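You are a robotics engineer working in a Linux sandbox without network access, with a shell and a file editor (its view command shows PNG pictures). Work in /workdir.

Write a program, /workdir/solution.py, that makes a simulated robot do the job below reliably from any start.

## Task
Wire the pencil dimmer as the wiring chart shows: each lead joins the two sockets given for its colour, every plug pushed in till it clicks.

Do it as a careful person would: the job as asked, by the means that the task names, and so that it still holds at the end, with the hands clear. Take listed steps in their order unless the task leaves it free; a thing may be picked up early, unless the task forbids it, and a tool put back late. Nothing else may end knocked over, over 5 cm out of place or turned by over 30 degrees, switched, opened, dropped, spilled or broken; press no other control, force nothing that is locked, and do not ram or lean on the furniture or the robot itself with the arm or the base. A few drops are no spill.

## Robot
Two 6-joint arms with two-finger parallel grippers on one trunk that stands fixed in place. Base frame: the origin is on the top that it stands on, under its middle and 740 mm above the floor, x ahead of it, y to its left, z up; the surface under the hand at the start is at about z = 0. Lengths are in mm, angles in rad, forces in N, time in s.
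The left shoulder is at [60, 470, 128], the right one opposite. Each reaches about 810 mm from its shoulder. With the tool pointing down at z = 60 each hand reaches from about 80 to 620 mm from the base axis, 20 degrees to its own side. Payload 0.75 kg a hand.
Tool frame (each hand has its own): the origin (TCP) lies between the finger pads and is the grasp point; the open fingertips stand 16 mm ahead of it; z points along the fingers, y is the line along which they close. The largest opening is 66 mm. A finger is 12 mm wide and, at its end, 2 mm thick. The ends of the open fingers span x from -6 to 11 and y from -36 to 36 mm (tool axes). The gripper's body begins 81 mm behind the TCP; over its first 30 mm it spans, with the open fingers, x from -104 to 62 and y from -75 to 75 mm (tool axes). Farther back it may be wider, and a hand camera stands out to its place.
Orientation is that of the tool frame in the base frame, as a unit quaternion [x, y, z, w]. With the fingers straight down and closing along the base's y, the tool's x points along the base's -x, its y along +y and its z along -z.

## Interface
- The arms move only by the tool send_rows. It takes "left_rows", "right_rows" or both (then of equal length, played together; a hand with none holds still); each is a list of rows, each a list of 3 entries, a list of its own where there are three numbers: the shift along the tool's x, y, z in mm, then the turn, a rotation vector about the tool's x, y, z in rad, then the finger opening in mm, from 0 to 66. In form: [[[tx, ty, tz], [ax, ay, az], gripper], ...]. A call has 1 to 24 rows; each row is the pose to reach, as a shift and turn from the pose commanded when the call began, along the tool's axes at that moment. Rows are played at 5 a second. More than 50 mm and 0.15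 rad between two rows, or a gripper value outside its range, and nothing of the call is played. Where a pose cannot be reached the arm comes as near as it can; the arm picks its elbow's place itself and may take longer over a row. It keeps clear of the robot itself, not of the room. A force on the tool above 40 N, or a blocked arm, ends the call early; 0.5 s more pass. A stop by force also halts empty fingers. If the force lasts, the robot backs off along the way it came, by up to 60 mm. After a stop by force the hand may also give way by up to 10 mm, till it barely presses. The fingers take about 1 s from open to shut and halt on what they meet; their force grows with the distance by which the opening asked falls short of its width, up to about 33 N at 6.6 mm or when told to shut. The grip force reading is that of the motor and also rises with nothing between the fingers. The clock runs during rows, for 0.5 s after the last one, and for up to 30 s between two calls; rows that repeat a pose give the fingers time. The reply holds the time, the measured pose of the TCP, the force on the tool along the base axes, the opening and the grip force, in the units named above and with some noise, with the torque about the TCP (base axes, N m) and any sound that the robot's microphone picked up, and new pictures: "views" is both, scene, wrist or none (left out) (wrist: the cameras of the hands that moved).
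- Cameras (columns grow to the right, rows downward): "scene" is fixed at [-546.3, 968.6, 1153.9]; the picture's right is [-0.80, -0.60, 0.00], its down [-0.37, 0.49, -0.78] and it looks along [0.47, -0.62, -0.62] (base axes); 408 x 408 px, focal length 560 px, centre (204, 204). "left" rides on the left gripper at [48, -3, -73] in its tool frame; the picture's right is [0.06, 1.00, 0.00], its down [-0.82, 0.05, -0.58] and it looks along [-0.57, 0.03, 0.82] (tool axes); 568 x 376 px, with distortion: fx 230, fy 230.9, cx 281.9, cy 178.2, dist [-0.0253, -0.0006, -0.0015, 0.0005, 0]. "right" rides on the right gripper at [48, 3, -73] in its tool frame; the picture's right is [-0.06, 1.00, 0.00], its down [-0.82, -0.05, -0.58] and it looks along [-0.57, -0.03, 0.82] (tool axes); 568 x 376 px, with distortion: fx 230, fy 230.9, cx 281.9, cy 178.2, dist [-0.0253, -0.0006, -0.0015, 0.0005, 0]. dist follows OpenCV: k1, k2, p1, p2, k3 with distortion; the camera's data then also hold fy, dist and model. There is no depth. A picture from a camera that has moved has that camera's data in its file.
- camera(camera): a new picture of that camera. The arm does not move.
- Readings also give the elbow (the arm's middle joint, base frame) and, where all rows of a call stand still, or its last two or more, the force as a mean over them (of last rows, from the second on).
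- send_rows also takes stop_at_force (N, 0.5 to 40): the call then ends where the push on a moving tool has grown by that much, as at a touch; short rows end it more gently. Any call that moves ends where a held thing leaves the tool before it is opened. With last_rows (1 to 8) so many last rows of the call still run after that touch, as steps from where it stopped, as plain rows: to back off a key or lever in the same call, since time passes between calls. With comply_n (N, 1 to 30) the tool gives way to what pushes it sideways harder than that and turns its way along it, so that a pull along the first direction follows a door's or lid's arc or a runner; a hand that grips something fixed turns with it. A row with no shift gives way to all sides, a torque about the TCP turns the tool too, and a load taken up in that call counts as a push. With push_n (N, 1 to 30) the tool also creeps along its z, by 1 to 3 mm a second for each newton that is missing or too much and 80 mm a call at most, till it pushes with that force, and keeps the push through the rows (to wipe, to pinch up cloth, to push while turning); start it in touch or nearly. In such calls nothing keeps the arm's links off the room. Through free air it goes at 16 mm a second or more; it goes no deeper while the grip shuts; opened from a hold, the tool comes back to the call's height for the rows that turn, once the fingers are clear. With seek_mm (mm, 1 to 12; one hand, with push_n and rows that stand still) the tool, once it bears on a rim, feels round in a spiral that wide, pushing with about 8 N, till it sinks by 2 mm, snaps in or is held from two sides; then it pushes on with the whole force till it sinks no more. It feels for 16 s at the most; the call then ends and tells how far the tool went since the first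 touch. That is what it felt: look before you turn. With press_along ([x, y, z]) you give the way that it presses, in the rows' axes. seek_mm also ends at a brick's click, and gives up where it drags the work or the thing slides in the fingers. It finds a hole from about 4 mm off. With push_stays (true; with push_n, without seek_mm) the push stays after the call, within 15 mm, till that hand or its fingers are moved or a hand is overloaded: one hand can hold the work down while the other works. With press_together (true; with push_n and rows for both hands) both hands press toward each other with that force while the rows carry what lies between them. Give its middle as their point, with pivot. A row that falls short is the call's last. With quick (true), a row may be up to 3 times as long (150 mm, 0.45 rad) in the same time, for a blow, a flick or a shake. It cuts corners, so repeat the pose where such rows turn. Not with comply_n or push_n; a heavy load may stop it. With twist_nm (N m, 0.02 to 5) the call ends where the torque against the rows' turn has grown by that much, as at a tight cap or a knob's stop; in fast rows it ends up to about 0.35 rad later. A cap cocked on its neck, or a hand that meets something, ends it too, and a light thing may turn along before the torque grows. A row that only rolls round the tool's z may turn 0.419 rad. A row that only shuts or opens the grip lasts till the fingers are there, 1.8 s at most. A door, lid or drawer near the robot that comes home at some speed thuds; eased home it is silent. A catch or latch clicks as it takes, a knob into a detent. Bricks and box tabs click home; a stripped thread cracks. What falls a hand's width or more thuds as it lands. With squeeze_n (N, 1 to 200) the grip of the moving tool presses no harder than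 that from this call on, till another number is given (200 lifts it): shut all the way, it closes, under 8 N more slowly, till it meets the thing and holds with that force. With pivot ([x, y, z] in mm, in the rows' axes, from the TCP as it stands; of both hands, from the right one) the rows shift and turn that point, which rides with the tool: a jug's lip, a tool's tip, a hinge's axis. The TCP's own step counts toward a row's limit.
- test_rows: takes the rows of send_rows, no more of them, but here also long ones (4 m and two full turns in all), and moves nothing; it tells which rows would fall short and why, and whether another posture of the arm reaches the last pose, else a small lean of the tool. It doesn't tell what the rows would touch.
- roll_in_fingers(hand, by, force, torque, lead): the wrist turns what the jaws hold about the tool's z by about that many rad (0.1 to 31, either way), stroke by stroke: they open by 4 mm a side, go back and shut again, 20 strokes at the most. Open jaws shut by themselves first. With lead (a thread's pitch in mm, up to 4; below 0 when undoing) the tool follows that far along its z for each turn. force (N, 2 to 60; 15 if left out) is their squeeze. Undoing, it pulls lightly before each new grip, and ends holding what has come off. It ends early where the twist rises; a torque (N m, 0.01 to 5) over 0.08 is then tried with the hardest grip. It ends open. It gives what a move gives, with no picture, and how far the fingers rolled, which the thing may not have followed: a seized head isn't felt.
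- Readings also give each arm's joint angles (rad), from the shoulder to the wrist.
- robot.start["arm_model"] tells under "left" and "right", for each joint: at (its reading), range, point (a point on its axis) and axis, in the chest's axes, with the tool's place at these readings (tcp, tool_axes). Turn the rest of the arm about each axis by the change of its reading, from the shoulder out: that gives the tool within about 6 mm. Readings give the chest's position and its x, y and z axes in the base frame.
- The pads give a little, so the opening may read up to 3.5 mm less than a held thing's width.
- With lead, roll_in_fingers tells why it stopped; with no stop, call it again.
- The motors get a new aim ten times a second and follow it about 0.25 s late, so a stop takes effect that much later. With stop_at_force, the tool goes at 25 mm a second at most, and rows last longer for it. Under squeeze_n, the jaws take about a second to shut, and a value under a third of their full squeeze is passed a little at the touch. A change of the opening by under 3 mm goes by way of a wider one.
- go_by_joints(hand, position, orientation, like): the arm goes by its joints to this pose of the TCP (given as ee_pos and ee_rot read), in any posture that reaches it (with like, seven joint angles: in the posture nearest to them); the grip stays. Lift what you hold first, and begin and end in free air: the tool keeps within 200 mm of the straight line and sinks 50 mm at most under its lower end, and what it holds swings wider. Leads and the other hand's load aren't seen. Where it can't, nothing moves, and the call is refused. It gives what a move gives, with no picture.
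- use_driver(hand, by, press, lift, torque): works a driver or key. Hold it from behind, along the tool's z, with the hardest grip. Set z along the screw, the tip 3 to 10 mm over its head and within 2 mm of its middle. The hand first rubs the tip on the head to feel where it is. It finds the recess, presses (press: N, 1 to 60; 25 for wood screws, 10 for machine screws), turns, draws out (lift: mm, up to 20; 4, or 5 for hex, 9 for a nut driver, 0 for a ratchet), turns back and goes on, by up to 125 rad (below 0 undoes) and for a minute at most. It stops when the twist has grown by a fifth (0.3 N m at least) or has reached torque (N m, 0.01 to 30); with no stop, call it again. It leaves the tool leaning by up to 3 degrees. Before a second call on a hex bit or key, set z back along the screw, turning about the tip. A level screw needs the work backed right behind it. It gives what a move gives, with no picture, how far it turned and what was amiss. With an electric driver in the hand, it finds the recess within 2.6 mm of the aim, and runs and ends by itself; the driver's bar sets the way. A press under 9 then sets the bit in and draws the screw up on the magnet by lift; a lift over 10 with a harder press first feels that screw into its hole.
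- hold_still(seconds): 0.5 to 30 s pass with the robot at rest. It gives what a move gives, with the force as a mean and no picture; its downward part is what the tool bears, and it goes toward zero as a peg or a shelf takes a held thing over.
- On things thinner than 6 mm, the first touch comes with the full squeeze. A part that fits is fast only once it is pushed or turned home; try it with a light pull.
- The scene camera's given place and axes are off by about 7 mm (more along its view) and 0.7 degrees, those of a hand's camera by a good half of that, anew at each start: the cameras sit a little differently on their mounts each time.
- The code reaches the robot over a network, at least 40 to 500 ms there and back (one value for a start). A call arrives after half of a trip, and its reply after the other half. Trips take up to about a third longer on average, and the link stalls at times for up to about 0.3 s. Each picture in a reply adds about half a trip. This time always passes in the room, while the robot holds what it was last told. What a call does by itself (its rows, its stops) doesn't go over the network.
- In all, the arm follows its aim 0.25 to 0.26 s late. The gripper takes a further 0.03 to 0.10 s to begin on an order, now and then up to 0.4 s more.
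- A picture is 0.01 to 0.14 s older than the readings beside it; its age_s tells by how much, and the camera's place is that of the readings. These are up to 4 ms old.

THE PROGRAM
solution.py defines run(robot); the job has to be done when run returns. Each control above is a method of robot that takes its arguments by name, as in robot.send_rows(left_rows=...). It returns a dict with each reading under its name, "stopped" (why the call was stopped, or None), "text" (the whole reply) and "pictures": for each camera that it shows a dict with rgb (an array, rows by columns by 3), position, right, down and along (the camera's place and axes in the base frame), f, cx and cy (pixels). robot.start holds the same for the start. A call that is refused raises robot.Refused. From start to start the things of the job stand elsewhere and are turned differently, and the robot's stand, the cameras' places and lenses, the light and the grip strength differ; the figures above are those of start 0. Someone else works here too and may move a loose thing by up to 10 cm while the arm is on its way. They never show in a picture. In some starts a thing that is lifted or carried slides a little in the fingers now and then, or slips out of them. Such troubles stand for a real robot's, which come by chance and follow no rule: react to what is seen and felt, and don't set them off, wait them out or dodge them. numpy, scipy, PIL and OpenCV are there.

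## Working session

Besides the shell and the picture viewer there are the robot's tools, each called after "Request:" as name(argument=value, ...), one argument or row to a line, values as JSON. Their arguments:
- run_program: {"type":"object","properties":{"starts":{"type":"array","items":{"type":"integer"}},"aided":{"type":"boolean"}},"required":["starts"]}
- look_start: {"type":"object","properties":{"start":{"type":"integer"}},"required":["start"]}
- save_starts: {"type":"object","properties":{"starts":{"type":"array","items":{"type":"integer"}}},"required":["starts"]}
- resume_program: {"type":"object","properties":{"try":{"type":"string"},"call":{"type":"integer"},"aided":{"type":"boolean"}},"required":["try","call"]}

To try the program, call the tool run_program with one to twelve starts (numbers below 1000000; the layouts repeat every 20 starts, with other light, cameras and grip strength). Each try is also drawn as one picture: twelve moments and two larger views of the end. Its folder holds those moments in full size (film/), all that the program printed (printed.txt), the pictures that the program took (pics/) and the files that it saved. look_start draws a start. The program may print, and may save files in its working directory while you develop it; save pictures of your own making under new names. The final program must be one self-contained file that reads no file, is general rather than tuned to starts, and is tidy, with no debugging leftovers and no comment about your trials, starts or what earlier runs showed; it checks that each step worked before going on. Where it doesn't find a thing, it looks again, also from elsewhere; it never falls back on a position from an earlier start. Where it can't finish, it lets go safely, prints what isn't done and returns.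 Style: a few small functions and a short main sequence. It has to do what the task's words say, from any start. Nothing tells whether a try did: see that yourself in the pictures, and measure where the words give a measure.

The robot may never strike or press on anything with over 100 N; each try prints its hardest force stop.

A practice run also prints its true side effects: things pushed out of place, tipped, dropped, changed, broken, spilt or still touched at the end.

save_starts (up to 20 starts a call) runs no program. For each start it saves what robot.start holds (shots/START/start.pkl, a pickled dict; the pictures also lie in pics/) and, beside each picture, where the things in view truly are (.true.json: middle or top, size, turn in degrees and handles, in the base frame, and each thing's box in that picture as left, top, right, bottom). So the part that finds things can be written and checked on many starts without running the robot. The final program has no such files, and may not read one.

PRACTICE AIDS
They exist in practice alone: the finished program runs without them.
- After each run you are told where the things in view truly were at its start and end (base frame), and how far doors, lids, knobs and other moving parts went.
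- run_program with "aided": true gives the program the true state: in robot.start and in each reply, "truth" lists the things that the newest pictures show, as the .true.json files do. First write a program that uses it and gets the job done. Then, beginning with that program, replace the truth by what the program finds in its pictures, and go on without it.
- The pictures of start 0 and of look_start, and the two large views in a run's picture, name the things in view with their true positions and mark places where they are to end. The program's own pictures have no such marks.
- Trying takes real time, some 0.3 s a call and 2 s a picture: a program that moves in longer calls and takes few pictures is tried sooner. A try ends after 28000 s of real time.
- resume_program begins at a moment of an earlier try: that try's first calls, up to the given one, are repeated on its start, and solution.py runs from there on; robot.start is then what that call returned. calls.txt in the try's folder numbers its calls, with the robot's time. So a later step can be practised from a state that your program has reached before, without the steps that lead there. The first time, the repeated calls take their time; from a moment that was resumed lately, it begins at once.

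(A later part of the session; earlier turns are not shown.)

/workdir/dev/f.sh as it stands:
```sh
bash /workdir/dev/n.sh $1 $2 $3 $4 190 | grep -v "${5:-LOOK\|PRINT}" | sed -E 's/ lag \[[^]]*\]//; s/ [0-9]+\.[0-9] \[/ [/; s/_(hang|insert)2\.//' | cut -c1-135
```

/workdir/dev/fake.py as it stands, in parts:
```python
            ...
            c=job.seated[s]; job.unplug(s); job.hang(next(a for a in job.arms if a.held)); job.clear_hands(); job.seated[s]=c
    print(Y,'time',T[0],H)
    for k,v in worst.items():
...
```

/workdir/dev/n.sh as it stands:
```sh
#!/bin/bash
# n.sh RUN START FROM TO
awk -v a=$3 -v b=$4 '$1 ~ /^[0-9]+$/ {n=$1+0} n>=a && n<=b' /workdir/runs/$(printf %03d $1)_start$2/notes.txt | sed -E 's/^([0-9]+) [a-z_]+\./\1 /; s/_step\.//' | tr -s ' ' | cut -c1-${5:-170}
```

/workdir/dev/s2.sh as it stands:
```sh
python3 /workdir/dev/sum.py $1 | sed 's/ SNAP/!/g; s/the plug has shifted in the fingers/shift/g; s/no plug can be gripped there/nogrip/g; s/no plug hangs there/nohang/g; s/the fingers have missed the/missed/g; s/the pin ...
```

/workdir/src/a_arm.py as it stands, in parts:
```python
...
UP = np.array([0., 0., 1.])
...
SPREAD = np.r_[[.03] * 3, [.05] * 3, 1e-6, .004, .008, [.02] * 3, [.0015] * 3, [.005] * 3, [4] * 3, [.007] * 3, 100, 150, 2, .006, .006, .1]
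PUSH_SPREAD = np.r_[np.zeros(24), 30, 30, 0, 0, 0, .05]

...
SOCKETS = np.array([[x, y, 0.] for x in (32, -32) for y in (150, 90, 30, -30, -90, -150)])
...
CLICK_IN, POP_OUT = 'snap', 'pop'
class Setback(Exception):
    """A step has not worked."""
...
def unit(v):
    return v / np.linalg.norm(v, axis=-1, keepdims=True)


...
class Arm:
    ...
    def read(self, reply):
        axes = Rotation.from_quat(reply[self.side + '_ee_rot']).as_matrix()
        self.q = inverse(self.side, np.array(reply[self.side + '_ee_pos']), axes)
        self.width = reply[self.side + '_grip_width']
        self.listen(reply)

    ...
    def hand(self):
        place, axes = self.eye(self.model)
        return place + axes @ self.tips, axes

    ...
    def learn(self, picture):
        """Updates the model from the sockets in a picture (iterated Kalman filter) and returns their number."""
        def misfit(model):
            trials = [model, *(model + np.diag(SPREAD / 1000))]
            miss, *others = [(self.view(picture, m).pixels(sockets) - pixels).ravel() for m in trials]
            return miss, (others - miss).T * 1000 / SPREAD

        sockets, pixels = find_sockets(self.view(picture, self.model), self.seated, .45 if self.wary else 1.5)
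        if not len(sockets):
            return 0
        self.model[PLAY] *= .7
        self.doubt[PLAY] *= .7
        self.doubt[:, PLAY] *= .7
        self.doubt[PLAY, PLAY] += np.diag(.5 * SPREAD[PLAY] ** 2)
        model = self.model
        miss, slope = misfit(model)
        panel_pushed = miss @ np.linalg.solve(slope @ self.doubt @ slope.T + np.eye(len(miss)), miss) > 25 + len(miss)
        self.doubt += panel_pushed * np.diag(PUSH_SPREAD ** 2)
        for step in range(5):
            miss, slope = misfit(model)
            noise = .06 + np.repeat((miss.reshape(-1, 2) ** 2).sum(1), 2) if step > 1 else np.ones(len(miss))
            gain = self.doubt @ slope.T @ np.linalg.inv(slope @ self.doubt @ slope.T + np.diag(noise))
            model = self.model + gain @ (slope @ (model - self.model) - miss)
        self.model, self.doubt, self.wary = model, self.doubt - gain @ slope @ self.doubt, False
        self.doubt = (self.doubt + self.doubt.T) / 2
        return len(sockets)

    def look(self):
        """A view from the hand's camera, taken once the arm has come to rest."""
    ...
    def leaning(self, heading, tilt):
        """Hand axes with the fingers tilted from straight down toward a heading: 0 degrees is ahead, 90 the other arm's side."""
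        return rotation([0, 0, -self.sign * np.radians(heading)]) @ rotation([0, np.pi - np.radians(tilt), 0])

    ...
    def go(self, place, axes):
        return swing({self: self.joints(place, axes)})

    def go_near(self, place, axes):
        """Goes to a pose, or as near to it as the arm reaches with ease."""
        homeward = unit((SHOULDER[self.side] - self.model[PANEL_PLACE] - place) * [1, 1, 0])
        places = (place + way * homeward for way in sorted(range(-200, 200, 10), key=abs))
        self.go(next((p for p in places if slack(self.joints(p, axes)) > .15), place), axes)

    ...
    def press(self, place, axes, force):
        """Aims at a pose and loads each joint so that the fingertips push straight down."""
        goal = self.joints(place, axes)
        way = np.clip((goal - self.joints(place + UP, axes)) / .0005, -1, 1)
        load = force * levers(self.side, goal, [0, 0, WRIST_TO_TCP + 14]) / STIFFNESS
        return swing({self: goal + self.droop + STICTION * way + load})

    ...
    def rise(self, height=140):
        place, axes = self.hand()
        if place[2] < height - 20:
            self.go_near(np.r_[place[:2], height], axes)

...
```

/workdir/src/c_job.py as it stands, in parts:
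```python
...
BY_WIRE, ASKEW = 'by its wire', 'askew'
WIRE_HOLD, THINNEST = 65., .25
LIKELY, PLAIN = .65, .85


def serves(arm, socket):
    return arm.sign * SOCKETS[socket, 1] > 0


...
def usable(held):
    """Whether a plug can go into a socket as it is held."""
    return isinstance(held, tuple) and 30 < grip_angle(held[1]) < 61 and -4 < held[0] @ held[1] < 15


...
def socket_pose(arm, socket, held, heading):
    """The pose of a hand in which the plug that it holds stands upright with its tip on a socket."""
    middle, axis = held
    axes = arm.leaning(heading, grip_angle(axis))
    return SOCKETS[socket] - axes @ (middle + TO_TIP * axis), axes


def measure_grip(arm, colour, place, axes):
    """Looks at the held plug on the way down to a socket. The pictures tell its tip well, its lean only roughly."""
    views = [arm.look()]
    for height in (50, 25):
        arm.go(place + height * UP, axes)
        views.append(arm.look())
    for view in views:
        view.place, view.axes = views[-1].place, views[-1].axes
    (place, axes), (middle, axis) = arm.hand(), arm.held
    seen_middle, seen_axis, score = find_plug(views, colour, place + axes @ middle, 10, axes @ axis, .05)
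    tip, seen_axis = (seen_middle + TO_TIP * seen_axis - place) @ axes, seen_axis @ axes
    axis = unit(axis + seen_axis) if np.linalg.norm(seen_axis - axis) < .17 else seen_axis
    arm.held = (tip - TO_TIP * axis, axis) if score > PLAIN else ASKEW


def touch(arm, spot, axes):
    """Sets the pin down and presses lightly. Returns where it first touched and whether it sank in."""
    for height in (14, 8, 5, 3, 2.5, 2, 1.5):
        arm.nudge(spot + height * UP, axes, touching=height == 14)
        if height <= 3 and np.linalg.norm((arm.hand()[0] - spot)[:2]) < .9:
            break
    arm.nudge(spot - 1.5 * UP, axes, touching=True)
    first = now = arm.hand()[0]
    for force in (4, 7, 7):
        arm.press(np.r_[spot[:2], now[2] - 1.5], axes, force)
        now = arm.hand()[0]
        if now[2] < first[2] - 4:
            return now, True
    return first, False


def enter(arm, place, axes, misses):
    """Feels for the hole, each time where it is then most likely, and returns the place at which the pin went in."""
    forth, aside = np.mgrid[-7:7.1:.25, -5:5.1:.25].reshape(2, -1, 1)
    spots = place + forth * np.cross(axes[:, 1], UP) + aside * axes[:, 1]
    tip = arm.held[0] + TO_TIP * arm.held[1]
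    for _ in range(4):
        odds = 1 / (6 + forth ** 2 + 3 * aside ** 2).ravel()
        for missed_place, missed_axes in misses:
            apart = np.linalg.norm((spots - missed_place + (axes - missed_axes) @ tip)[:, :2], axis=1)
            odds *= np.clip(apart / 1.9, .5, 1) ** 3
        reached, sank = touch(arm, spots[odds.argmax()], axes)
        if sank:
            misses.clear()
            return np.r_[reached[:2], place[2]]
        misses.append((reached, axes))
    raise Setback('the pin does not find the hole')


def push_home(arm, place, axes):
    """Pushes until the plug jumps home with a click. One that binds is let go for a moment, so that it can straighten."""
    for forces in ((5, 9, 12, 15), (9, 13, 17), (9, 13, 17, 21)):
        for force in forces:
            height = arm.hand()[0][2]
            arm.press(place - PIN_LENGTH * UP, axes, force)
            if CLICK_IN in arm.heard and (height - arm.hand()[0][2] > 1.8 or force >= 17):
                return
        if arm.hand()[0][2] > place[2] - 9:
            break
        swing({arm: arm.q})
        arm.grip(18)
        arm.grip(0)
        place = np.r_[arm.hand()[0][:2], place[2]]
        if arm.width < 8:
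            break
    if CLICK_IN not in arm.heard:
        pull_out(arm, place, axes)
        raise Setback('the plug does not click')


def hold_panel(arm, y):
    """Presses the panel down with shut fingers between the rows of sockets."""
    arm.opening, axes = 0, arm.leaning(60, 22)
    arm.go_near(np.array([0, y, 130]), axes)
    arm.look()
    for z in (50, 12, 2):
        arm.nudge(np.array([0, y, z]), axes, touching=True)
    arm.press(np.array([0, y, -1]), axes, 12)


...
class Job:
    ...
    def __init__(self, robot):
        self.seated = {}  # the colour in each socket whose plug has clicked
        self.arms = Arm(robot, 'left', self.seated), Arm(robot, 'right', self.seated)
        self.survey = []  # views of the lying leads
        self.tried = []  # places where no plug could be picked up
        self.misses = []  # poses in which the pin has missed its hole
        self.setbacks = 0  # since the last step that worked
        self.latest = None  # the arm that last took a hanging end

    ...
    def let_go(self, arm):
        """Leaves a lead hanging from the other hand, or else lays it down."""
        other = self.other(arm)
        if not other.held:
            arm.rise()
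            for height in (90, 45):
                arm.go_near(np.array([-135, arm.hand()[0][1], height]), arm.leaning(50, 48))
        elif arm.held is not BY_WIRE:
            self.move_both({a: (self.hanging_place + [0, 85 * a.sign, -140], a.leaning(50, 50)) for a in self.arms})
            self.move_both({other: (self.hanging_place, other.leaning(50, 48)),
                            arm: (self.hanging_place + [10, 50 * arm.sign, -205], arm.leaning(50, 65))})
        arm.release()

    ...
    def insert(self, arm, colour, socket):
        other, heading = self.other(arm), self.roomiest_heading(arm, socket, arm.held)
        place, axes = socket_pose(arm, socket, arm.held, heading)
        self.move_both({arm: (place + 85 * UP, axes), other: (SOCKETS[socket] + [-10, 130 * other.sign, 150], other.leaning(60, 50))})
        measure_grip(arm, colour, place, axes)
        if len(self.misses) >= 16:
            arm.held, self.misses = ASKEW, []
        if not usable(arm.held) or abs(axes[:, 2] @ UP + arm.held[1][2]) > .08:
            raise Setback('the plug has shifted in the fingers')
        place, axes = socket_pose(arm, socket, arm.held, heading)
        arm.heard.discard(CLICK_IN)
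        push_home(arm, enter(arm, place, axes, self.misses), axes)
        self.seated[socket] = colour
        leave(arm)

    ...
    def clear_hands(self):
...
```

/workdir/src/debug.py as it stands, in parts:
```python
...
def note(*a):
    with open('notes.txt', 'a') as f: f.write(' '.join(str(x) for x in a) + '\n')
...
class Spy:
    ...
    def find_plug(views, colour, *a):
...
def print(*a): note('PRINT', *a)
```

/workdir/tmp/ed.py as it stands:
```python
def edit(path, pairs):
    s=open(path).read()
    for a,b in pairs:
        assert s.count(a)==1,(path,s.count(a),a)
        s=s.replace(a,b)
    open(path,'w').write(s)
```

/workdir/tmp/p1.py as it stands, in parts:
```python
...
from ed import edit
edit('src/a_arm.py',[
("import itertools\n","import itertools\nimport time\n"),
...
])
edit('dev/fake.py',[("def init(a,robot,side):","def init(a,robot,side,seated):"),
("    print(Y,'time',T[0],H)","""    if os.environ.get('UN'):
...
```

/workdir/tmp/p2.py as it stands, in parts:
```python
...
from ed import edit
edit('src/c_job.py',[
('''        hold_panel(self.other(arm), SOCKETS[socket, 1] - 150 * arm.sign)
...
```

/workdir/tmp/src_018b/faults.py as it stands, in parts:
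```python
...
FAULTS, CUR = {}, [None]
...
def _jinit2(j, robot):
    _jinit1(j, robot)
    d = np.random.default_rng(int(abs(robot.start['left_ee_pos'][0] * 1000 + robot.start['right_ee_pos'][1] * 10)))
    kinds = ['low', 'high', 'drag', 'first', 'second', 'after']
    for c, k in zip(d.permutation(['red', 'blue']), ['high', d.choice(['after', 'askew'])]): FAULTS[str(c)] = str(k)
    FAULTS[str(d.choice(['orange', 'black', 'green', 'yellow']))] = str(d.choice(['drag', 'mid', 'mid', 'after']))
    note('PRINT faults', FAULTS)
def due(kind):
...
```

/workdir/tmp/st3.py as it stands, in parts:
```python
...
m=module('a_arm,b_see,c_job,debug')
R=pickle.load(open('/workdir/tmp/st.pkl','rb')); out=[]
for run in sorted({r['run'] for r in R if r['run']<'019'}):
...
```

```bash
cd /workdir && cat > tmp/p3.py <<'E'
import sys,re; sys.path.insert(0,'/workdir/tmp')
from ed import edit
s=open('src/c_job.py').read()
mg=s[s.index('def measure_grip('):s.index('def touch(')]
en=s[s.index('def enter('):s.index('def push_home(')]
edit('src/c_job.py',[
(mg,'''def measure_grip(arm, colour, place, axes):
    """Looks at the held plug on the way down to a socket. The pictures tell its middle well, its lean only roughly."""
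    views = []
    for height in (75, 50, 25):
        arm.go(place + height * UP, axes)
        views.append(arm.look())
    for view in views:
        view.place, view.axes = views[-1].place, views[-1].axes
    (place, axes), (middle, axis) = arm.hand(), arm.held
    middle, seen_axis, score = find_plug(views, colour, place + axes @ middle, 10, axes @ axis, .05)
    middle, seen_axis = (middle - place) @ axes, seen_axis @ axes
    axis = unit(axis + seen_axis) if np.linalg.norm(seen_axis - axis) < .17 else seen_axis
    arm.held = (middle, axis) if score > PLAIN else ASKEW


'''),
(en,'''def enter(arm, colour, socket, heading):
    """Feels for the hole, each time where it is then most likely, and returns the pose in which the pin went in."""
    place, axes = socket_pose(arm, socket, arm.held, heading)
    forth, aside = np.mgrid[-7:7.1:.25, -5:5.1:.25].reshape(2, -1, 1)
    offsets = (forth - SEEMS_NEARER) * np.cross(axes[:, 1], UP) + aside * axes[:, 1]
    odds = 1 / (6 + forth ** 2 + 3 * aside ** 2).ravel()
    for _ in range(9):
        measure_grip(arm, colour, place, axes)
        if not usable(arm.held) or abs(axes[:, 2] @ UP + arm.held[1][2]) > .08:
            raise Setback('the plug has shifted in the fingers')
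        place, axes = socket_pose(arm, socket, arm.held, heading)
        reached, sank = touch(arm, place + offsets[odds.argmax()], axes)
        if sank:
            return np.r_[reached[:2], place[2]], axes
        odds *= np.clip(np.linalg.norm((place + offsets - reached)[:, :2], axis=1) / 1.9, .5, 1) ** 3
    arm.held = ASKEW
    raise Setback('the pin does not find the hole')


'''),
("LIKELY, PLAIN = .65, .85\n","LIKELY, PLAIN = .65, .85\nSEEMS_NEARER = 1.  # blur makes a held plug look this much nearer to the camera than it is\n"),
('''        measure_grip(arm, colour, place, axes)
        if len(self.misses) >= 16:
            arm.held, self.misses = ASKEW, []
        if not usable(arm.held) or abs(axes[:, 2] @ UP + arm.held[1][2]) > .08:
            raise Setback('the plug has shifted in the fingers')
        place, axes = socket_pose(arm, socket, arm.held, heading)
        arm.heard.discard(CLICK_IN)
        push_home(arm, enter(arm, place, axes, self.misses), axes)
''','''        arm.heard.discard(CLICK_IN)
        push_home(arm, *enter(arm, colour, socket, heading))
'''),
("        self.misses = []  # poses in which the pin has missed its hole\n",""),
("        self.misses = []\n",""),
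('''        """Leaves a lead hanging from the other hand, or else lays it down."""
        other = self.other(arm)
        if not other.held:
            arm.rise()
            for height in (90, 45):
                arm.go_near(np.array([-135, arm.hand()[0][1], height]), arm.leaning(50, 48))
''','''        """Leaves a lead hanging from the other hand, or else lays it between the rows of sockets, where nothing can hook it."""
        other = self.other(arm)
        if not other.held:
            tethers = [s for s, colour in self.seated.items() if list(self.seated.values()).count(colour) == 1]
            outward = min([250, *(170 + arm.sign * SOCKETS[tethers, 1])])
            arm.rise()
            for height in (120, 50):
                arm.go_near(np.array([0, arm.sign * outward, height]), arm.leaning(50, 48))
'''),
])
edit('src/a_arm.py',[
("30, 30, 0, 0, 0, .05]","20, 20, 4, .015, .015, .05]"),
("self.doubt += panel_pushed * np.diag(PUSH_SPREAD ** 2)","self.doubt += max(panel_pushed, .15 * self.wary) * np.diag(PUSH_SPREAD ** 2)"),
])
edit('dev/fake.py',[("    print(Y,'time',T[0],H)","""    if os.environ.get('LAY'):
        for s in range(12):
            c=job.seated.pop(s)
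            for a in job.arms:
                if m.serves(a,s) or s in(0,5): a.go_near(m.SOCKETS[s]+[0,0,120],a.leaning(30,50)); a.held=m.ASKEW; job.let_go(a); job.clear_hands()
            job.seated[s]=c
    print(Y,'time',T[0],H)""")])
E
python3 tmp/p3.py; LAY=1 python3 dev/fake.py -45 -145 2>&1 | cut -c1-150 | head -50
```

```text
   LOW let_go:924 1 2.6 [43] [array([ 0., 80., 50.])]
   LOW grip:368 1 2.6 [43] [array([ 0., 80., 50.])]
   LOW let_go:924 1 2.6 [44] [array([ 0., 20., 50.])]
   LOW grip:368 1 2.6 [44] [array([ 0., 20., 50.])]
   LOW let_go:924 1 2.6 [24] [array([47.31, 75.49, 50.  ])]
   LOW grip:368 1 2.6 [24] [array([47.31, 75.49, 50.  ])]
   LOW let_go:924 1 2.6 [43] [array([ 0., 80., 50.])]
   LOW grip:368 1 2.6 [43] [array([ 0., 80., 50.])]
-45 time 787.8000000000006 {3: (30, 16), 5: (30, 15), 2: (40, 15), 4: (30, 16), 9: (0, 14), 11: (25, 15), 8: (30, 14), 10: (0, 14), 12: (10, 14), 6: (
   pick_up:835 [463.2    8.96   0.26]
   grip:368 [13.43  2.55  0.15]
   take_plug:892 [22.25 50.62  0.31]
   take_wire:899 [37.73 52.74  0.61]
   let_go:929 [37.55 18.03  0.19]
   let_go:924 [68.58  2.55  0.15]
   LOW let_go:924 1 2.6 [43] [array([  0., 140.,  50.])]
   LOW grip:368 1 2.6 [43] [array([  0., 140.,  50.])]
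   LOW let_go:924 1 2.6 [43] [array([ 0., 80., 50.])]
   LOW grip:368 1 2.6 [43] [array([ 0., 80., 50.])]
   LOW let_go:924 1 2.6 [44] [array([ -0., -80.,  50.])]
   LOW grip:368 1 2.6 [44] [array([ -0., -80.,  50.])]
   LOW let_go:924 1 2.6 [47] [array([   0., -140.,   50.])]
   LOW grip:368 1 2.6 [47] [array([   0., -140.,   50.])]
   LOW let_go:924 1 2.6 [44] [array([ 0., 20., 50.])]
   LOW grip:368 1 2.6 [44] [array([ 0., 20., 50.])]
   LOW let_go:924 1 2.6 [43] [array([  0., 140.,  50.])]
   LOW grip:368 1 2.6 [43] [array([  0., 140.,  50.])]
   LOW let_go:924 1 2.6 [43] [array([ 0., 80., 50.])]
   LOW grip:368 1 2.6 [43] [array([ 0., 80., 50.])]
   LOW let_go:924 1 2.6 [44] [array([ -0., -80.,  50.])]
   LOW grip:368 1 2.6 [44] [array([ -0., -80.,  50.])]
   LOW let_go:924 1 2.6 [47] [array([   0., -140.,   50.])]
   LOW grip:368 1 2.6 [47] [array([   0., -140.,   50.])]
-145 time 792.4000000000013 {3: (30, 16), 5: (50, 14), 2: (40, 15), 4: (30, 16), 9: (85, 13), 11: (20, 16), 8: (30, 14), 10: (0, 14), 12: (0, 16), 6: 
   pick_up:835 [371.65   8.96   0.33]
   grip:368 [13.43  2.55  0.15]
   sight:863 [20.36 23.17  0.34]
   take_plug:892 [22.25 47.36  0.28]
   leave:729 [66.73 18.05  0.17]
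   take_wire:899 [37.73 52.74  0.61]
   present:854 [21.06 87.82  0.39]
   let_go:929 [37.55 11.68  0.19]
   <module>:61 [38.53 67.86  0.2 ]
   let_go:924 [51.93  2.55  0.15]
   let_go:922 [37.34 87.86  0.33]
```

```bash
cd /workdir && cat > tmp/p4.py <<'E'
import sys,re; sys.path.insert(0,'/workdir/tmp')
from ed import edit
edit('src/c_job.py',[
("170 + arm.sign","195 + arm.sign"),("for height in (120, 50):","for height in (120, 58):"),
("    arm.rise()\n    arm.heard = heard","    arm.go(place + 25 * UP, axes)\n    arm.heard = heard"),
("    for z in (50, 12, 2):","    for z in (50, 12, 3):"),
("arm.press(np.array([0, y, -1]), axes, 12)","arm.press(arm.hand()[0] - 2 * UP, axes, 12)"),
])
s=open('src/faults.py').read()
a=s.index("    kinds = "); b=s.index("    note('PRINT faults'")
s=s[:a]+"""    for c, k in zip(d.permutation(['red', 'blue']), ['high', d.choice(['after', 'askew'])]): FAULTS[str(c)] = str(k)
    FAULTS[str(d.choice(['orange', 'black', 'green', 'yellow']))] = str(d.choice(['askew', 'askew', 'after']))
"""+s[b:]
open('src/faults.py','w').write(s)
E
python3 tmp/p4.py; UN=1 python3 dev/fake.py -95 2>&1 | grep -v LOW | cut -c1-100 | tail -8; python3 dev/mk2.py a_arm,b_see,c_job,debug,faults; cp -r src tmp/src_022
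```

```text
   take_wire:899 [37.73 52.74  0.61]
   let_go:929 [37.55 19.15  0.19]
   grip_seated:958 [102.99   5.93   0.32]
   grip_seated:961 [140.02   1.46   0.28]
   hold_panel:710 [43.62  3.43  0.56]
   pull_out:721 [52.6   4.76  0.29]
   hang:841 [43.94  8.86  0.67]
   let_go:924 [216.79   6.01   0.15]
```

Request:
run_program(
  starts=[40,51,52,118,106,45],
  aided=true,
)

```text
start 40: the program ran to its end; ended at 1218 s after 805 calls; force stops 0; side effects: none; picture: runs/022_start40/film.png
truly, at the start (base frame, mm): red patch lead middle [237.0, 240.0, 15.0]; red banana plug middle [216.0, 146.0, 18.0], turned 178.0 degrees; red banana plug middle [258.0, 146.0, 18.0], turned 178.0 degrees; yellow patch lead middle [237.0, -430.0, 15.0]; yellow banana plug middle [216.0, -336.0, 18.0], turned 178.0 degrees; yellow banana plug middle [258.0, -336.0, 18.0], turned 178.0 degrees; green patch lead middle [335.0, 240.0, 15.0]; green banana plug middle [314.0, 146.0, 18.0], turned 178.0 degrees; green banana plug middle [356.0, 146.0, 18.0], turned 178.0 degrees; blue patch lead middle [335.0, -430.0, 15.0]; blue banana plug middle [314.0, -336.0, 18.0], turned 178.0 degrees; blue banana plug middle [356.0, -336.0, 18.0], turned 178.0 degrees; orange patch lead middle [433.0, 240.0, 15.0]; orange banana plug middle [412.0, 146.0, 18.0], turned 178.0 degrees; orange banana plug middle [454.0, 146.0, 18.0], turned 178.0 degrees; black patch lead middle [433.0, -430.0, 15.0]
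truly, at the end (base frame, mm): red patch lead middle [367.0, 57.0, 75.0]; red banana plug middle [302.0, 55.0, 46.0], turned 179.0 degrees; red banana plug middle [366.0, 56.0, 46.0], turned -174.0 degrees; yellow patch lead middle [345.0, -72.0, 95.0]; yellow banana plug middle [302.0, -5.0, 47.0], turned 149.0 degrees; yellow banana plug middle [303.0, -125.0, 46.0], turned 0.0 degrees; green patch lead middle [333.0, -131.0, 60.0]; green banana plug middle [303.0, -65.0, 46.0], turned 180.0 degrees; green banana plug middle [303.0, -185.0, 46.0], turned -11.0 degrees; blue patch lead middle [353.0, -210.0, 90.0]; blue banana plug middle [303.0, -245.0, 46.0], turned -179.0 degrees; blue banana plug middle [367.0, -245.0, 46.0], turned 26.0 degrees; orange patch lead middle [404.0, -121.0, 65.0]; orange banana plug middle [367.0, -65.0, 46.0], turned 150.0 degrees; orange banana plug middle [367.0, -185.0, 46.0], turned -9.0 degrees; black patch lead middle [372.0, -76.0, 70.0]

start 51: the program ran to its end; ended at 2037 s after 1450 calls; force stops 5, the hardest at 56 N; side effects: red patch b is still touched; picture: runs/022_start51/film.png
truly, at the start (base frame, mm): red patch lead middle [237.0, 190.0, 15.0]; red banana plug middle [216.0, 96.0, 18.0], turned 178.0 degrees; red banana plug middle [258.0, 96.0, 18.0], turned 178.0 degrees; yellow patch lead middle [237.0, -480.0, 15.0]; yellow banana plug middle [216.0, -386.0, 18.0], turned 178.0 degrees; yellow banana plug middle [258.0, -386.0, 18.0], turned 178.0 degrees; green patch lead middle [335.0, 190.0, 15.0]; green banana plug middle [314.0, 96.0, 18.0], turned 178.0 degrees; green banana plug middle [356.0, 96.0, 18.0], turned 178.0 degrees; blue patch lead middle [335.0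, -480.0, 15.0]; blue banana plug middle [314.0, -386.0, 18.0], turned 178.0 degrees; blue banana plug middle [356.0, -386.0, 18.0], turned 178.0 degrees; orange patch lead middle [433.0, 190.0, 15.0]; orange banana plug middle [412.0, 96.0, 18.0], turned 178.0 degrees; orange banana plug middle [454.0, 96.0, 18.0], turned 178.0 degrees; black patch lead middle [433.0, -480.0, 15.0]
truly, at the end (base frame, mm): red patch lead middle [210.0, -34.0, 280.0]; red banana plug middle [221.0, -33.0, 133.0], turned -167.0 degrees; red banana plug middle [214.0, 0.0, 361.0], turned 177.0 degrees; yellow patch lead middle [260.0, -128.0, 60.0]; yellow banana plug middle [296.0, -71.0, 46.0], turned 144.0 degrees; yellow banana plug middle [298.0, -191.0, 46.0], turned 153.0 degrees; green patch lead middle [328.0, -206.0, 58.0]; green banana plug middle [297.0, -131.0, 46.0], turned 96.0 degrees; green banana plug middle [299.0, -251.0, 46.0], turned -21.0 degrees; blue patch lead middle [362.0, -332.0, 77.0]; blue banana plug middle [300.0, -311.0, 46.0], turned 0.0 degrees; orange patch lead middle [401.0, -183.0, 62.0]; orange banana plug middle [361.0, -130.0, 46.0], turned 151.0 degrees; black patch lead middle [393.0, -147.0, 70.0]; black banana plug middle [360.0, -70.0, 46.0], turned 178.0 degrees; dimmer panel middle [330.0, -161.0, 38.0], turned -89.0 degrees

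start 52: the program ran to its end; ended at 1273 s after 885 calls; force stops 0; side effects: none; picture: runs/022_start52/film.png
truly, at the start (base frame, mm): red patch lead middle [237.0, 240.0, 15.0]; red banana plug middle [216.0, 146.0, 18.0], turned 178.0 degrees; red banana plug middle [258.0, 146.0, 18.0], turned 178.0 degrees; yellow patch lead middle [237.0, -430.0, 15.0]; yellow banana plug middle [216.0, -336.0, 18.0], turned 178.0 degrees; yellow banana plug middle [258.0, -336.0, 18.0], turned 178.0 degrees; green patch lead middle [335.0, 240.0, 15.0]; green banana plug middle [314.0, 146.0, 18.0], turned 178.0 degrees; green banana plug middle [356.0, 146.0, 18.0], turned 178.0 degrees; blue patch lead middle [335.0, -430.0, 15.0]; blue banana plug middle [314.0, -336.0, 18.0], turned 178.0 degrees; blue banana plug middle [356.0, -336.0, 18.0], turned 178.0 degrees; orange patch lead middle [433.0, 240.0, 15.0]; orange banana plug middle [412.0, 146.0, 18.0], turned 178.0 degrees; orange banana plug middle [454.0, 146.0, 18.0], turned 178.0 degrees; black patch lead middle [433.0, -430.0, 15.0]
truly, at the end (base frame, mm): red patch lead middle [358.0, 44.0, 75.0]; red banana plug middle [302.0, 55.0, 46.0], turned 16.0 degrees; red banana plug middle [366.0, 55.0, 46.0], turned 116.0 degrees; yellow patch lead middle [332.0, -71.0, 65.0]; yellow banana plug middle [302.0, -5.0, 46.0], turned 150.0 degrees; yellow banana plug middle [302.0, -125.0, 47.0], turned -104.0 degrees; green patch lead middle [333.0, -129.0, 60.0]; green banana plug middle [302.0, -65.0, 46.0], turned 178.0 degrees; green banana plug middle [302.0, -185.0, 46.0], turned -11.0 degrees; blue patch lead middle [368.0, -250.0, 74.0]; blue banana plug middle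 [302.0, -245.0, 46.0], turned 16.0 degrees; blue banana plug middle [366.0, -246.0, 48.0], turned -38.0 degrees; orange patch lead middle [404.0, -121.0, 65.0]; orange banana plug middle [366.0, -65.0, 46.0], turned 150.0 degrees; orange banana plug middle [366.0, -185.0, 46.0], turned -14.0 degrees; black patch lead middle [389.0, -84.0, 77.0]

start 118: the program ran to its end; ended at 1194 s after 832 calls; force stops 0; side effects: none; picture: runs/022_start118/film.png
truly, at the start (base frame, mm): red patch lead middle [237.0, 240.0, 15.0]; red banana plug middle [216.0, 146.0, 18.0], turned 178.0 degrees; red banana plug middle [258.0, 146.0, 18.0], turned 178.0 degrees; yellow patch lead middle [237.0, -430.0, 15.0]; yellow banana plug middle [216.0, -336.0, 18.0], turned 178.0 degrees; yellow banana plug middle [258.0, -336.0, 18.0], turned 178.0 degrees; green patch lead middle [335.0, 240.0, 15.0]; green banana plug middle [314.0, 146.0, 18.0], turned 178.0 degrees; green banana plug middle [356.0, 146.0, 18.0], turned 178.0 degrees; blue patch lead middle [335.0, -430.0, 15.0]; blue banana plug middle [314.0, -336.0, 18.0], turned 178.0 degrees; blue banana plug middle [356.0, -336.0, 18.0], turned 178.0 degrees; orange patch lead middle [433.0, 240.0, 15.0]; orange banana plug middle [412.0, 146.0, 18.0], turned 178.0 degrees; orange banana plug middle [454.0, 146.0, 18.0], turned 178.0 degrees; black patch lead middle [433.0, -430.0, 15.0]
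truly, at the end (base frame, mm): red patch lead middle [363.0, 45.0, 78.0]; red banana plug middle [303.0, 55.0, 46.0], turned 33.0 degrees; red banana plug middle [367.0, 55.0, 46.0], turned 115.0 degrees; yellow patch lead middle [348.0, -70.0, 68.0]; yellow banana plug middle [303.0, -5.0, 46.0], turned 151.0 degrees; yellow banana plug middle [303.0, -125.0, 46.0], turned -1.0 degrees; green patch lead middle [325.0, -132.0, 65.0]; green banana plug middle [303.0, -65.0, 46.0], turned 90.0 degrees; green banana plug middle [302.0, -185.0, 46.0], turned -9.0 degrees; blue patch lead middle [366.0, -244.0, 79.0]; blue banana plug middle [302.0, -245.0, 46.0], turned 19.0 degrees; blue banana plug middle [366.0, -245.0, 46.0], turned -29.0 degrees; orange patch lead middle [397.0, -130.0, 62.0]; orange banana plug middle [367.0, -65.0, 46.0], turned 148.0 degrees; orange banana plug middle [366.0, -185.0, 46.0], turned 31.0 degrees; black patch lead middle [393.0, -90.0, 80.0]

start 106: the program ran to its end; ended at 3164 s after 1864 calls; force stops 1, the hardest at 40 N; side effects: none; picture: runs/022_start106/film.png
truly, at the start (base frame, mm): red patch lead middle [237.0, 190.0, 15.0]; red banana plug middle [216.0, 97.0, 18.0], turned 178.0 degrees; red banana plug middle [258.0, 97.0, 18.0], turned 178.0 degrees; yellow patch lead middle [237.0, -479.0, 15.0]; yellow banana plug middle [216.0, -386.0, 18.0], turned 178.0 degrees; yellow banana plug middle [258.0, -386.0, 18.0], turned 178.0 degrees; green patch lead middle [335.0, 190.0, 15.0]; green banana plug middle [314.0, 97.0, 18.0], turned 178.0 degrees; green banana plug middle [356.0, 97.0, 18.0], turned 178.0 degrees; blue patch lead middle [335.0, -480.0, 15.0]; blue banana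 plug middle [314.0, -386.0, 18.0], turned 178.0 degrees; blue banana plug middle [356.0, -386.0, 18.0], turned 178.0 degrees; orange patch lead middle [433.0, 190.0, 15.0]; orange banana plug middle [412.0, 97.0, 18.0], turned 178.0 degrees; orange banana plug middle [454.0, 97.0, 18.0], turned 178.0 degrees; black patch lead middle [433.0, -479.0, 15.0]
truly, at the end (base frame, mm): red patch lead middle [368.0, 26.0, 73.0]; red banana plug middle [299.0, 15.0, 46.0], turned 179.0 degrees; red banana plug middle [363.0, 14.0, 46.0], turned -159.0 degrees; yellow patch lead middle [319.0, -92.0, 51.0]; yellow banana plug middle [299.0, -45.0, 46.0], turned 157.0 degrees; yellow banana plug middle [297.0, -165.0, 46.0], turned 4.0 degrees; green patch lead middle [308.0, -174.0, 50.0]; green banana plug middle [298.0, -105.0, 46.0], turned 84.0 degrees; green banana plug middle [296.0, -225.0, 46.0], turned -68.0 degrees; blue patch lead middle [322.0, -296.0, 89.0]; blue banana plug middle [359.0, -286.0, 46.0], turned -122.0 degrees; blue banana plug middle [295.0, -285.0, 46.0], turned 90.0 degrees; orange patch lead middle [399.0, -162.0, 65.0]; orange banana plug middle [362.0, -106.0, 46.0], turned 149.0 degrees; orange banana plug middle [360.0, -226.0, 46.0], turned -19.0 degrees; black patch lead middle [386.0, -129.0, 76.0]

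start 45: the program ran to its end; ended at 1463 s after 1040 calls; force stops 1, the hardest at 120 N; side effects: none; picture: runs/022_start45/film.png
truly, at the start (base frame, mm): red patch lead middle [237.0, 290.0, 15.0]; red banana plug middle [216.0, 196.0, 18.0], turned 178.0 degrees; red banana plug middle [258.0, 196.0, 18.0], turned 178.0 degrees; yellow patch lead middle [237.0, -380.0, 15.0]; yellow banana plug middle [216.0, -286.0, 18.0], turned 178.0 degrees; yellow banana plug middle [258.0, -286.0, 18.0], turned 178.0 degrees; green patch lead middle [335.0, 290.0, 15.0]; green banana plug middle [314.0, 196.0, 18.0], turned 178.0 degrees; green banana plug middle [356.0, 196.0, 18.0], turned 178.0 degrees; blue patch lead middle [335.0, -380.0, 15.0]; blue banana plug middle [314.0, -286.0, 18.0], turned 178.0 degrees; blue banana plug middle [356.0, -286.0, 18.0], turned 178.0 degrees; orange patch lead middle [433.0, 290.0, 15.0]; orange banana plug middle [412.0, 196.0, 18.0], turned 178.0 degrees; orange banana plug middle [454.0, 196.0, 18.0], turned 178.0 degrees; black patch lead middle [433.0, -380.0, 15.0]
truly, at the end (base frame, mm): red patch lead middle [340.0, 106.0, 71.0]; red banana plug middle [366.0, 105.0, 46.0], turned -20.0 degrees; red banana plug middle [302.0, 105.0, 46.0], turned 132.0 degrees; yellow patch lead middle [327.0, -21.0, 56.0]; yellow banana plug middle [302.0, -75.0, 46.0], turned 151.0 degrees; yellow banana plug middle [302.0, 45.0, 47.0], turned -126.0 degrees; green patch lead middle [335.0, -81.0, 61.0]; green banana plug middle [302.0, -15.0, 46.0], turned 179.0 degrees; green banana plug middle [302.0, -135.0, 46.0], turned -8.0 degrees; blue patch lead middle [371.0, -190.0, 83.0];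 blue banana plug middle [302.0, -195.0, 46.0], turned 19.0 degrees; blue banana plug middle [366.0, -195.0, 46.0], turned -32.0 degrees; orange patch lead middle [403.0, -71.0, 65.0]; orange banana plug middle [366.0, -15.0, 46.0], turned 149.0 degrees; orange banana plug middle [366.0, -135.0, 46.0], turned -2.0 degrees; black patch lead middle [402.0, -24.0, 67.0]
```

```bash
cd /workdir && bash dev/s2.sh 022; python3 dev/sum.py 022 | grep -oE ' e[0-9]+p' | sort | uniq -c
```

```text
022_start106 
  PRINT faults {'blue': 'high', 'red': 'askew', 'green': 'askew'} chart ok 
  green: |195 |208 |225 e0p2! |246 *FAULT askew* |250 |254 POP |276 |297 e0p2! |319 e0p1! 
  blue: |442 |455 THUD, THUD *FAULT high* |469 |508 |528 |533 |558 e1p2! |580 *nohang* |607 *nohang* |634 *nohang* |661 *nohang* |688 *nohang* |716 *nohang* |752 *FORCE* POP |774 |792 e0p2! |822 *nohang* |849 *nohang* |876 *nohang* |903 *there is no room to grip the plug* |922 *nohang* |949 *nohang* |983 POP |1005 |1027 e0p1! |1047 *there is no room to grip the plug* |1066 *nohang* |1093 *nohang* |1120 |1141 
  red: |1151 |1190 |1210 e0p5! |1237 |1251 |1253 *FAULT askew* |1258 |1262 POP |1285 |1305 e0p2! |1328 |1342 |1344 e1p2! 
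  blue: |1594 POP |1616 |1636 e1p2! |1660 |1681 |1683 *FORCE* |1711 POP |1733 |1753 e0p1! |1773 |1787 |1789 e3p5! 
  PRINT Not wired: nothing 
022_start118 
  PRINT faults {'red': 'high', 'blue': 'after', 'orange': 'askew'} chart ok 
  orange: |26 |65 |82 e0p2! |103 *FAULT askew* |107 |111 POP |135 |152 e0p1! |172 e0p1! 
  blue: |437 |450 |470 e0p1! |492 |506 |508 *FAULT after* |518 POP |540 |560 e0p1! |580 |594 |596 e0p2! 
  red: |618 |657 THUD *FAULT high* |671 |711 |731 *shift* |742 |746 |767 e0p1! |789 |805 |807 e0p2! 
  PRINT Not wired: nothing 
022_start40 
  PRINT faults {'blue': 'high', 'red': 'after', 'black': 'askew'} chart ok 
  black: |126 |139 |156 e0p2! |177 *FAULT askew* |181 |185 POP |209 |226 e0p1! |246 e0p2! 
  blue: |444 |457 THUD *FAULT high* |471 |511 |527 |532 |549 e0p1! |570 |592 |594 e0p2! 
  red: |617 |630 |652 e1p1! |673 |687 |689 *FAULT after* |699 POP |721 |741 e0p2! |762 |776 |778 e1p3! 
  PRINT Not wired: nothing 
022_start45 
  PRINT faults {'red': 'high', 'blue': 'after', 'yellow': 'after'} chart ok 
  yellow: |284 |297 |314 |319 |333 e2p3! |386 *FAULT after* |396 POP |418 |437 e1p2! |459 e0p2! 
  blue: |481 |520 |540 e0p1! |562 |576 |578 *FAULT after* |588 POP |611 |631 e1p2! |661 |675 |677 e1p4! 
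  red: |705 |744 THUD *FAULT high* |758 |797 |817 e0p5! |845 *missed plug* |871 *missed plug* |897 *missed plug* |923 THUD STOPPED IN ROW 1 (RIGHT H *missed plug* |949 *missed plug* |975 |996 |998 *shift* |1010 e0p2! 
  PRINT Not wired: nothing 
022_start51 
  PRINT faults {'red': 'high', 'blue': 'after', 'yellow': 'after'} chart ok 
  yellow: |298 |311 |330 e0p1! |350 *FAULT after* |360 POP |383 |402 e0p2! |423 e0p1! 
  blue: |445 |484 |506 e0p1! |526 |540 |542 *FAULT after* |552 POP |575 |595 e1p1! |630 |644 |646 e0p2! 
  red: |669 |708 THUD *FAULT high* |722 |762 |784 e0p1! |804 *FORCE* |825 *FORCE* |830 *FORCE* |852 POP |873 *missed wire* |899 *missed wire* |920 *missed wire* |941 *missed wire* |962 *missed wire* |983 *missed wire* |1011 |1051 *missed wire* |1075 *missed wire* |1096 *missed wire* |1117 *missed wire* |1138 *missed wire* |1159 *missed wire* |1187 |1226 |1243 |1248 |1262 |1267 |1284 e0p1! |1304 *FORCE* |1334 POP |1356 |1380 e0p2! |1402 *the lead has slipped* |1408 POP |1430 *missed wire* 
  PRINT EXC       ^^^^^^^^^^^^^^^^^^^^^^^^^^^^^^ 
022_start52 
  PRINT faults {'red': 'high', 'blue': 'after', 'yellow': 'askew'} chart ok 
  yellow: |297 |310 |329 e0p2! |350 *FAULT askew* |354 |358 POP |382 |401 e0p2! |422 e0p1! 
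  blue: |444 |483 |503 e1p1! |525 |539 |541 *FAULT after* |551 POP |574 |594 e0p2! |623 |637 |639 e0p4! 
  red: |670 |709 THUD *FAULT high* |723 |762 |782 |789 |806 e0p5! |833 |854 |856 e0p6! 
  PRINT Not wired: nothing 
     73  e0p
     14  e1p
      1  e2p
      1  e3p
```

```bash
cd /workdir && bash dev/f.sh 22 45 925 948 "PRINT|LOOK"; grep -h "stopped in row" runs/022_start45/notes.txt | cut -c100-420; python3 dev/logs.py 022:45 4 0.7 849-866 927-944
```

```text
925 go_near.go R [-98.9 102.3 150.7] F [ 9 14 0] w 0.7
926 go_near.go L [-150.7 167. 147.5] F [1 0 5] w 65.6
927 sight.look_at LOOK L moved [-0.2 -2.1 1.4]
928 go_near.go L [-96.8 184.4 148. ] F [-1 -2 4] w 65.6
929 sight.look_at LOOK L moved [-1.1 -0.4 0.5]
 FIND [927, 929] red 1.32 [-121. 90.7 86.2] [-62 -7 -78] err [-0.7 -0. -0.2] ang [ 2.1 -0.3]
930 go_near.go L [-172.8 142.5 142.4] F [ 2 -1 5] w 65.6
931 sight.look_at LOOK L moved [-0.5 -0.7 0.9]
 FIND [929, 931] red 1.30 [-121.1 89.3 85.7] [-63 -2 -78] err [0.6 0.6 0.3] ang [-1.8 0. ]
932 go_near.go R [-103.9 85.7 156.1] F [ 6 13 0] w 0.7
933 go_near.go L [-90.9 184.5 144.9] F [ 2 -3 2] w 65.6
934 sight.look_at LOOK L moved [-1.1 -0.7 0.5]
935 go_near.go L [-145.2 168.6 138.6] F [ 2 -11 2] w 65.6
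936 sight.look_at LOOK L moved [-1. -0.4 1.1]
 FIND [934, 936] red 1.28 [-108.2 70.1 90. ] [-48 -7 -88] err [0.8 0.3 1.1] ang [-2.6 -0.6]
937 go_near.go L [-97.6 146.7 142.9] F [-6 4 -2] w 65.6
938 sight.look_at LOOK L moved [-0.9 -1.1 1.2]
 FIND [936, 938] red 1.27 [-109. 71.6 90.9] [-46 -10 -88] err [-0.6 0.8 0.5] ang [-0.9 0.2]
939 take_plug.go L [-101.8 101.9 95.9] F [ 1 -2 5] w 44.5
940 step.take_plug LOOK L moved [-0.7 -0.3 0. ]
 FIND [936, 938, 940] red 1.29 [-109. 71.5 90.9] [-47 -11 -88] err [-0.5 0. 0.1] ang [ 1.7 -1.7]
941 take_plug.nudge L [-105.8 80.6 94.3] F [-5 10 2] w 44.5
942 take_plug.nudge L [-105. 72. 94.] F [-5 14 2] w 44.5
943 take_plug.nudge L [-104.9 69.1 93.8] F [-4 14 3] w 44.5
944 shut_on.grip L [-97.6 71.7 89.6] F [-5 13 1] w 0.0 heard: thud stopped in row 1 (right hand): the force on the tool passed its limi
SETBACK the fingers have missed the plug
PRINT red lead: the fingers have missed the plug
945 release.grip L [-97.8 71.5 89.8] F [-2 3 0] w 27.9
946 go_near.go L [-76.9 118.4 109.3] F [ 9 -9 -5] w 27.9
947 go_near.go L [-75.5 118.8 131. ] F [ 0 -1 -8] w 27.9
948 recover.park L [-83.1 338.7 166.9] F [ 9 -7 3] w 66.0
 thud stopped in row 1 (right hand): the force on the tool passed its limit at 120 N (the readings are from after the stop); the commanded pose is now the measured one
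14
```

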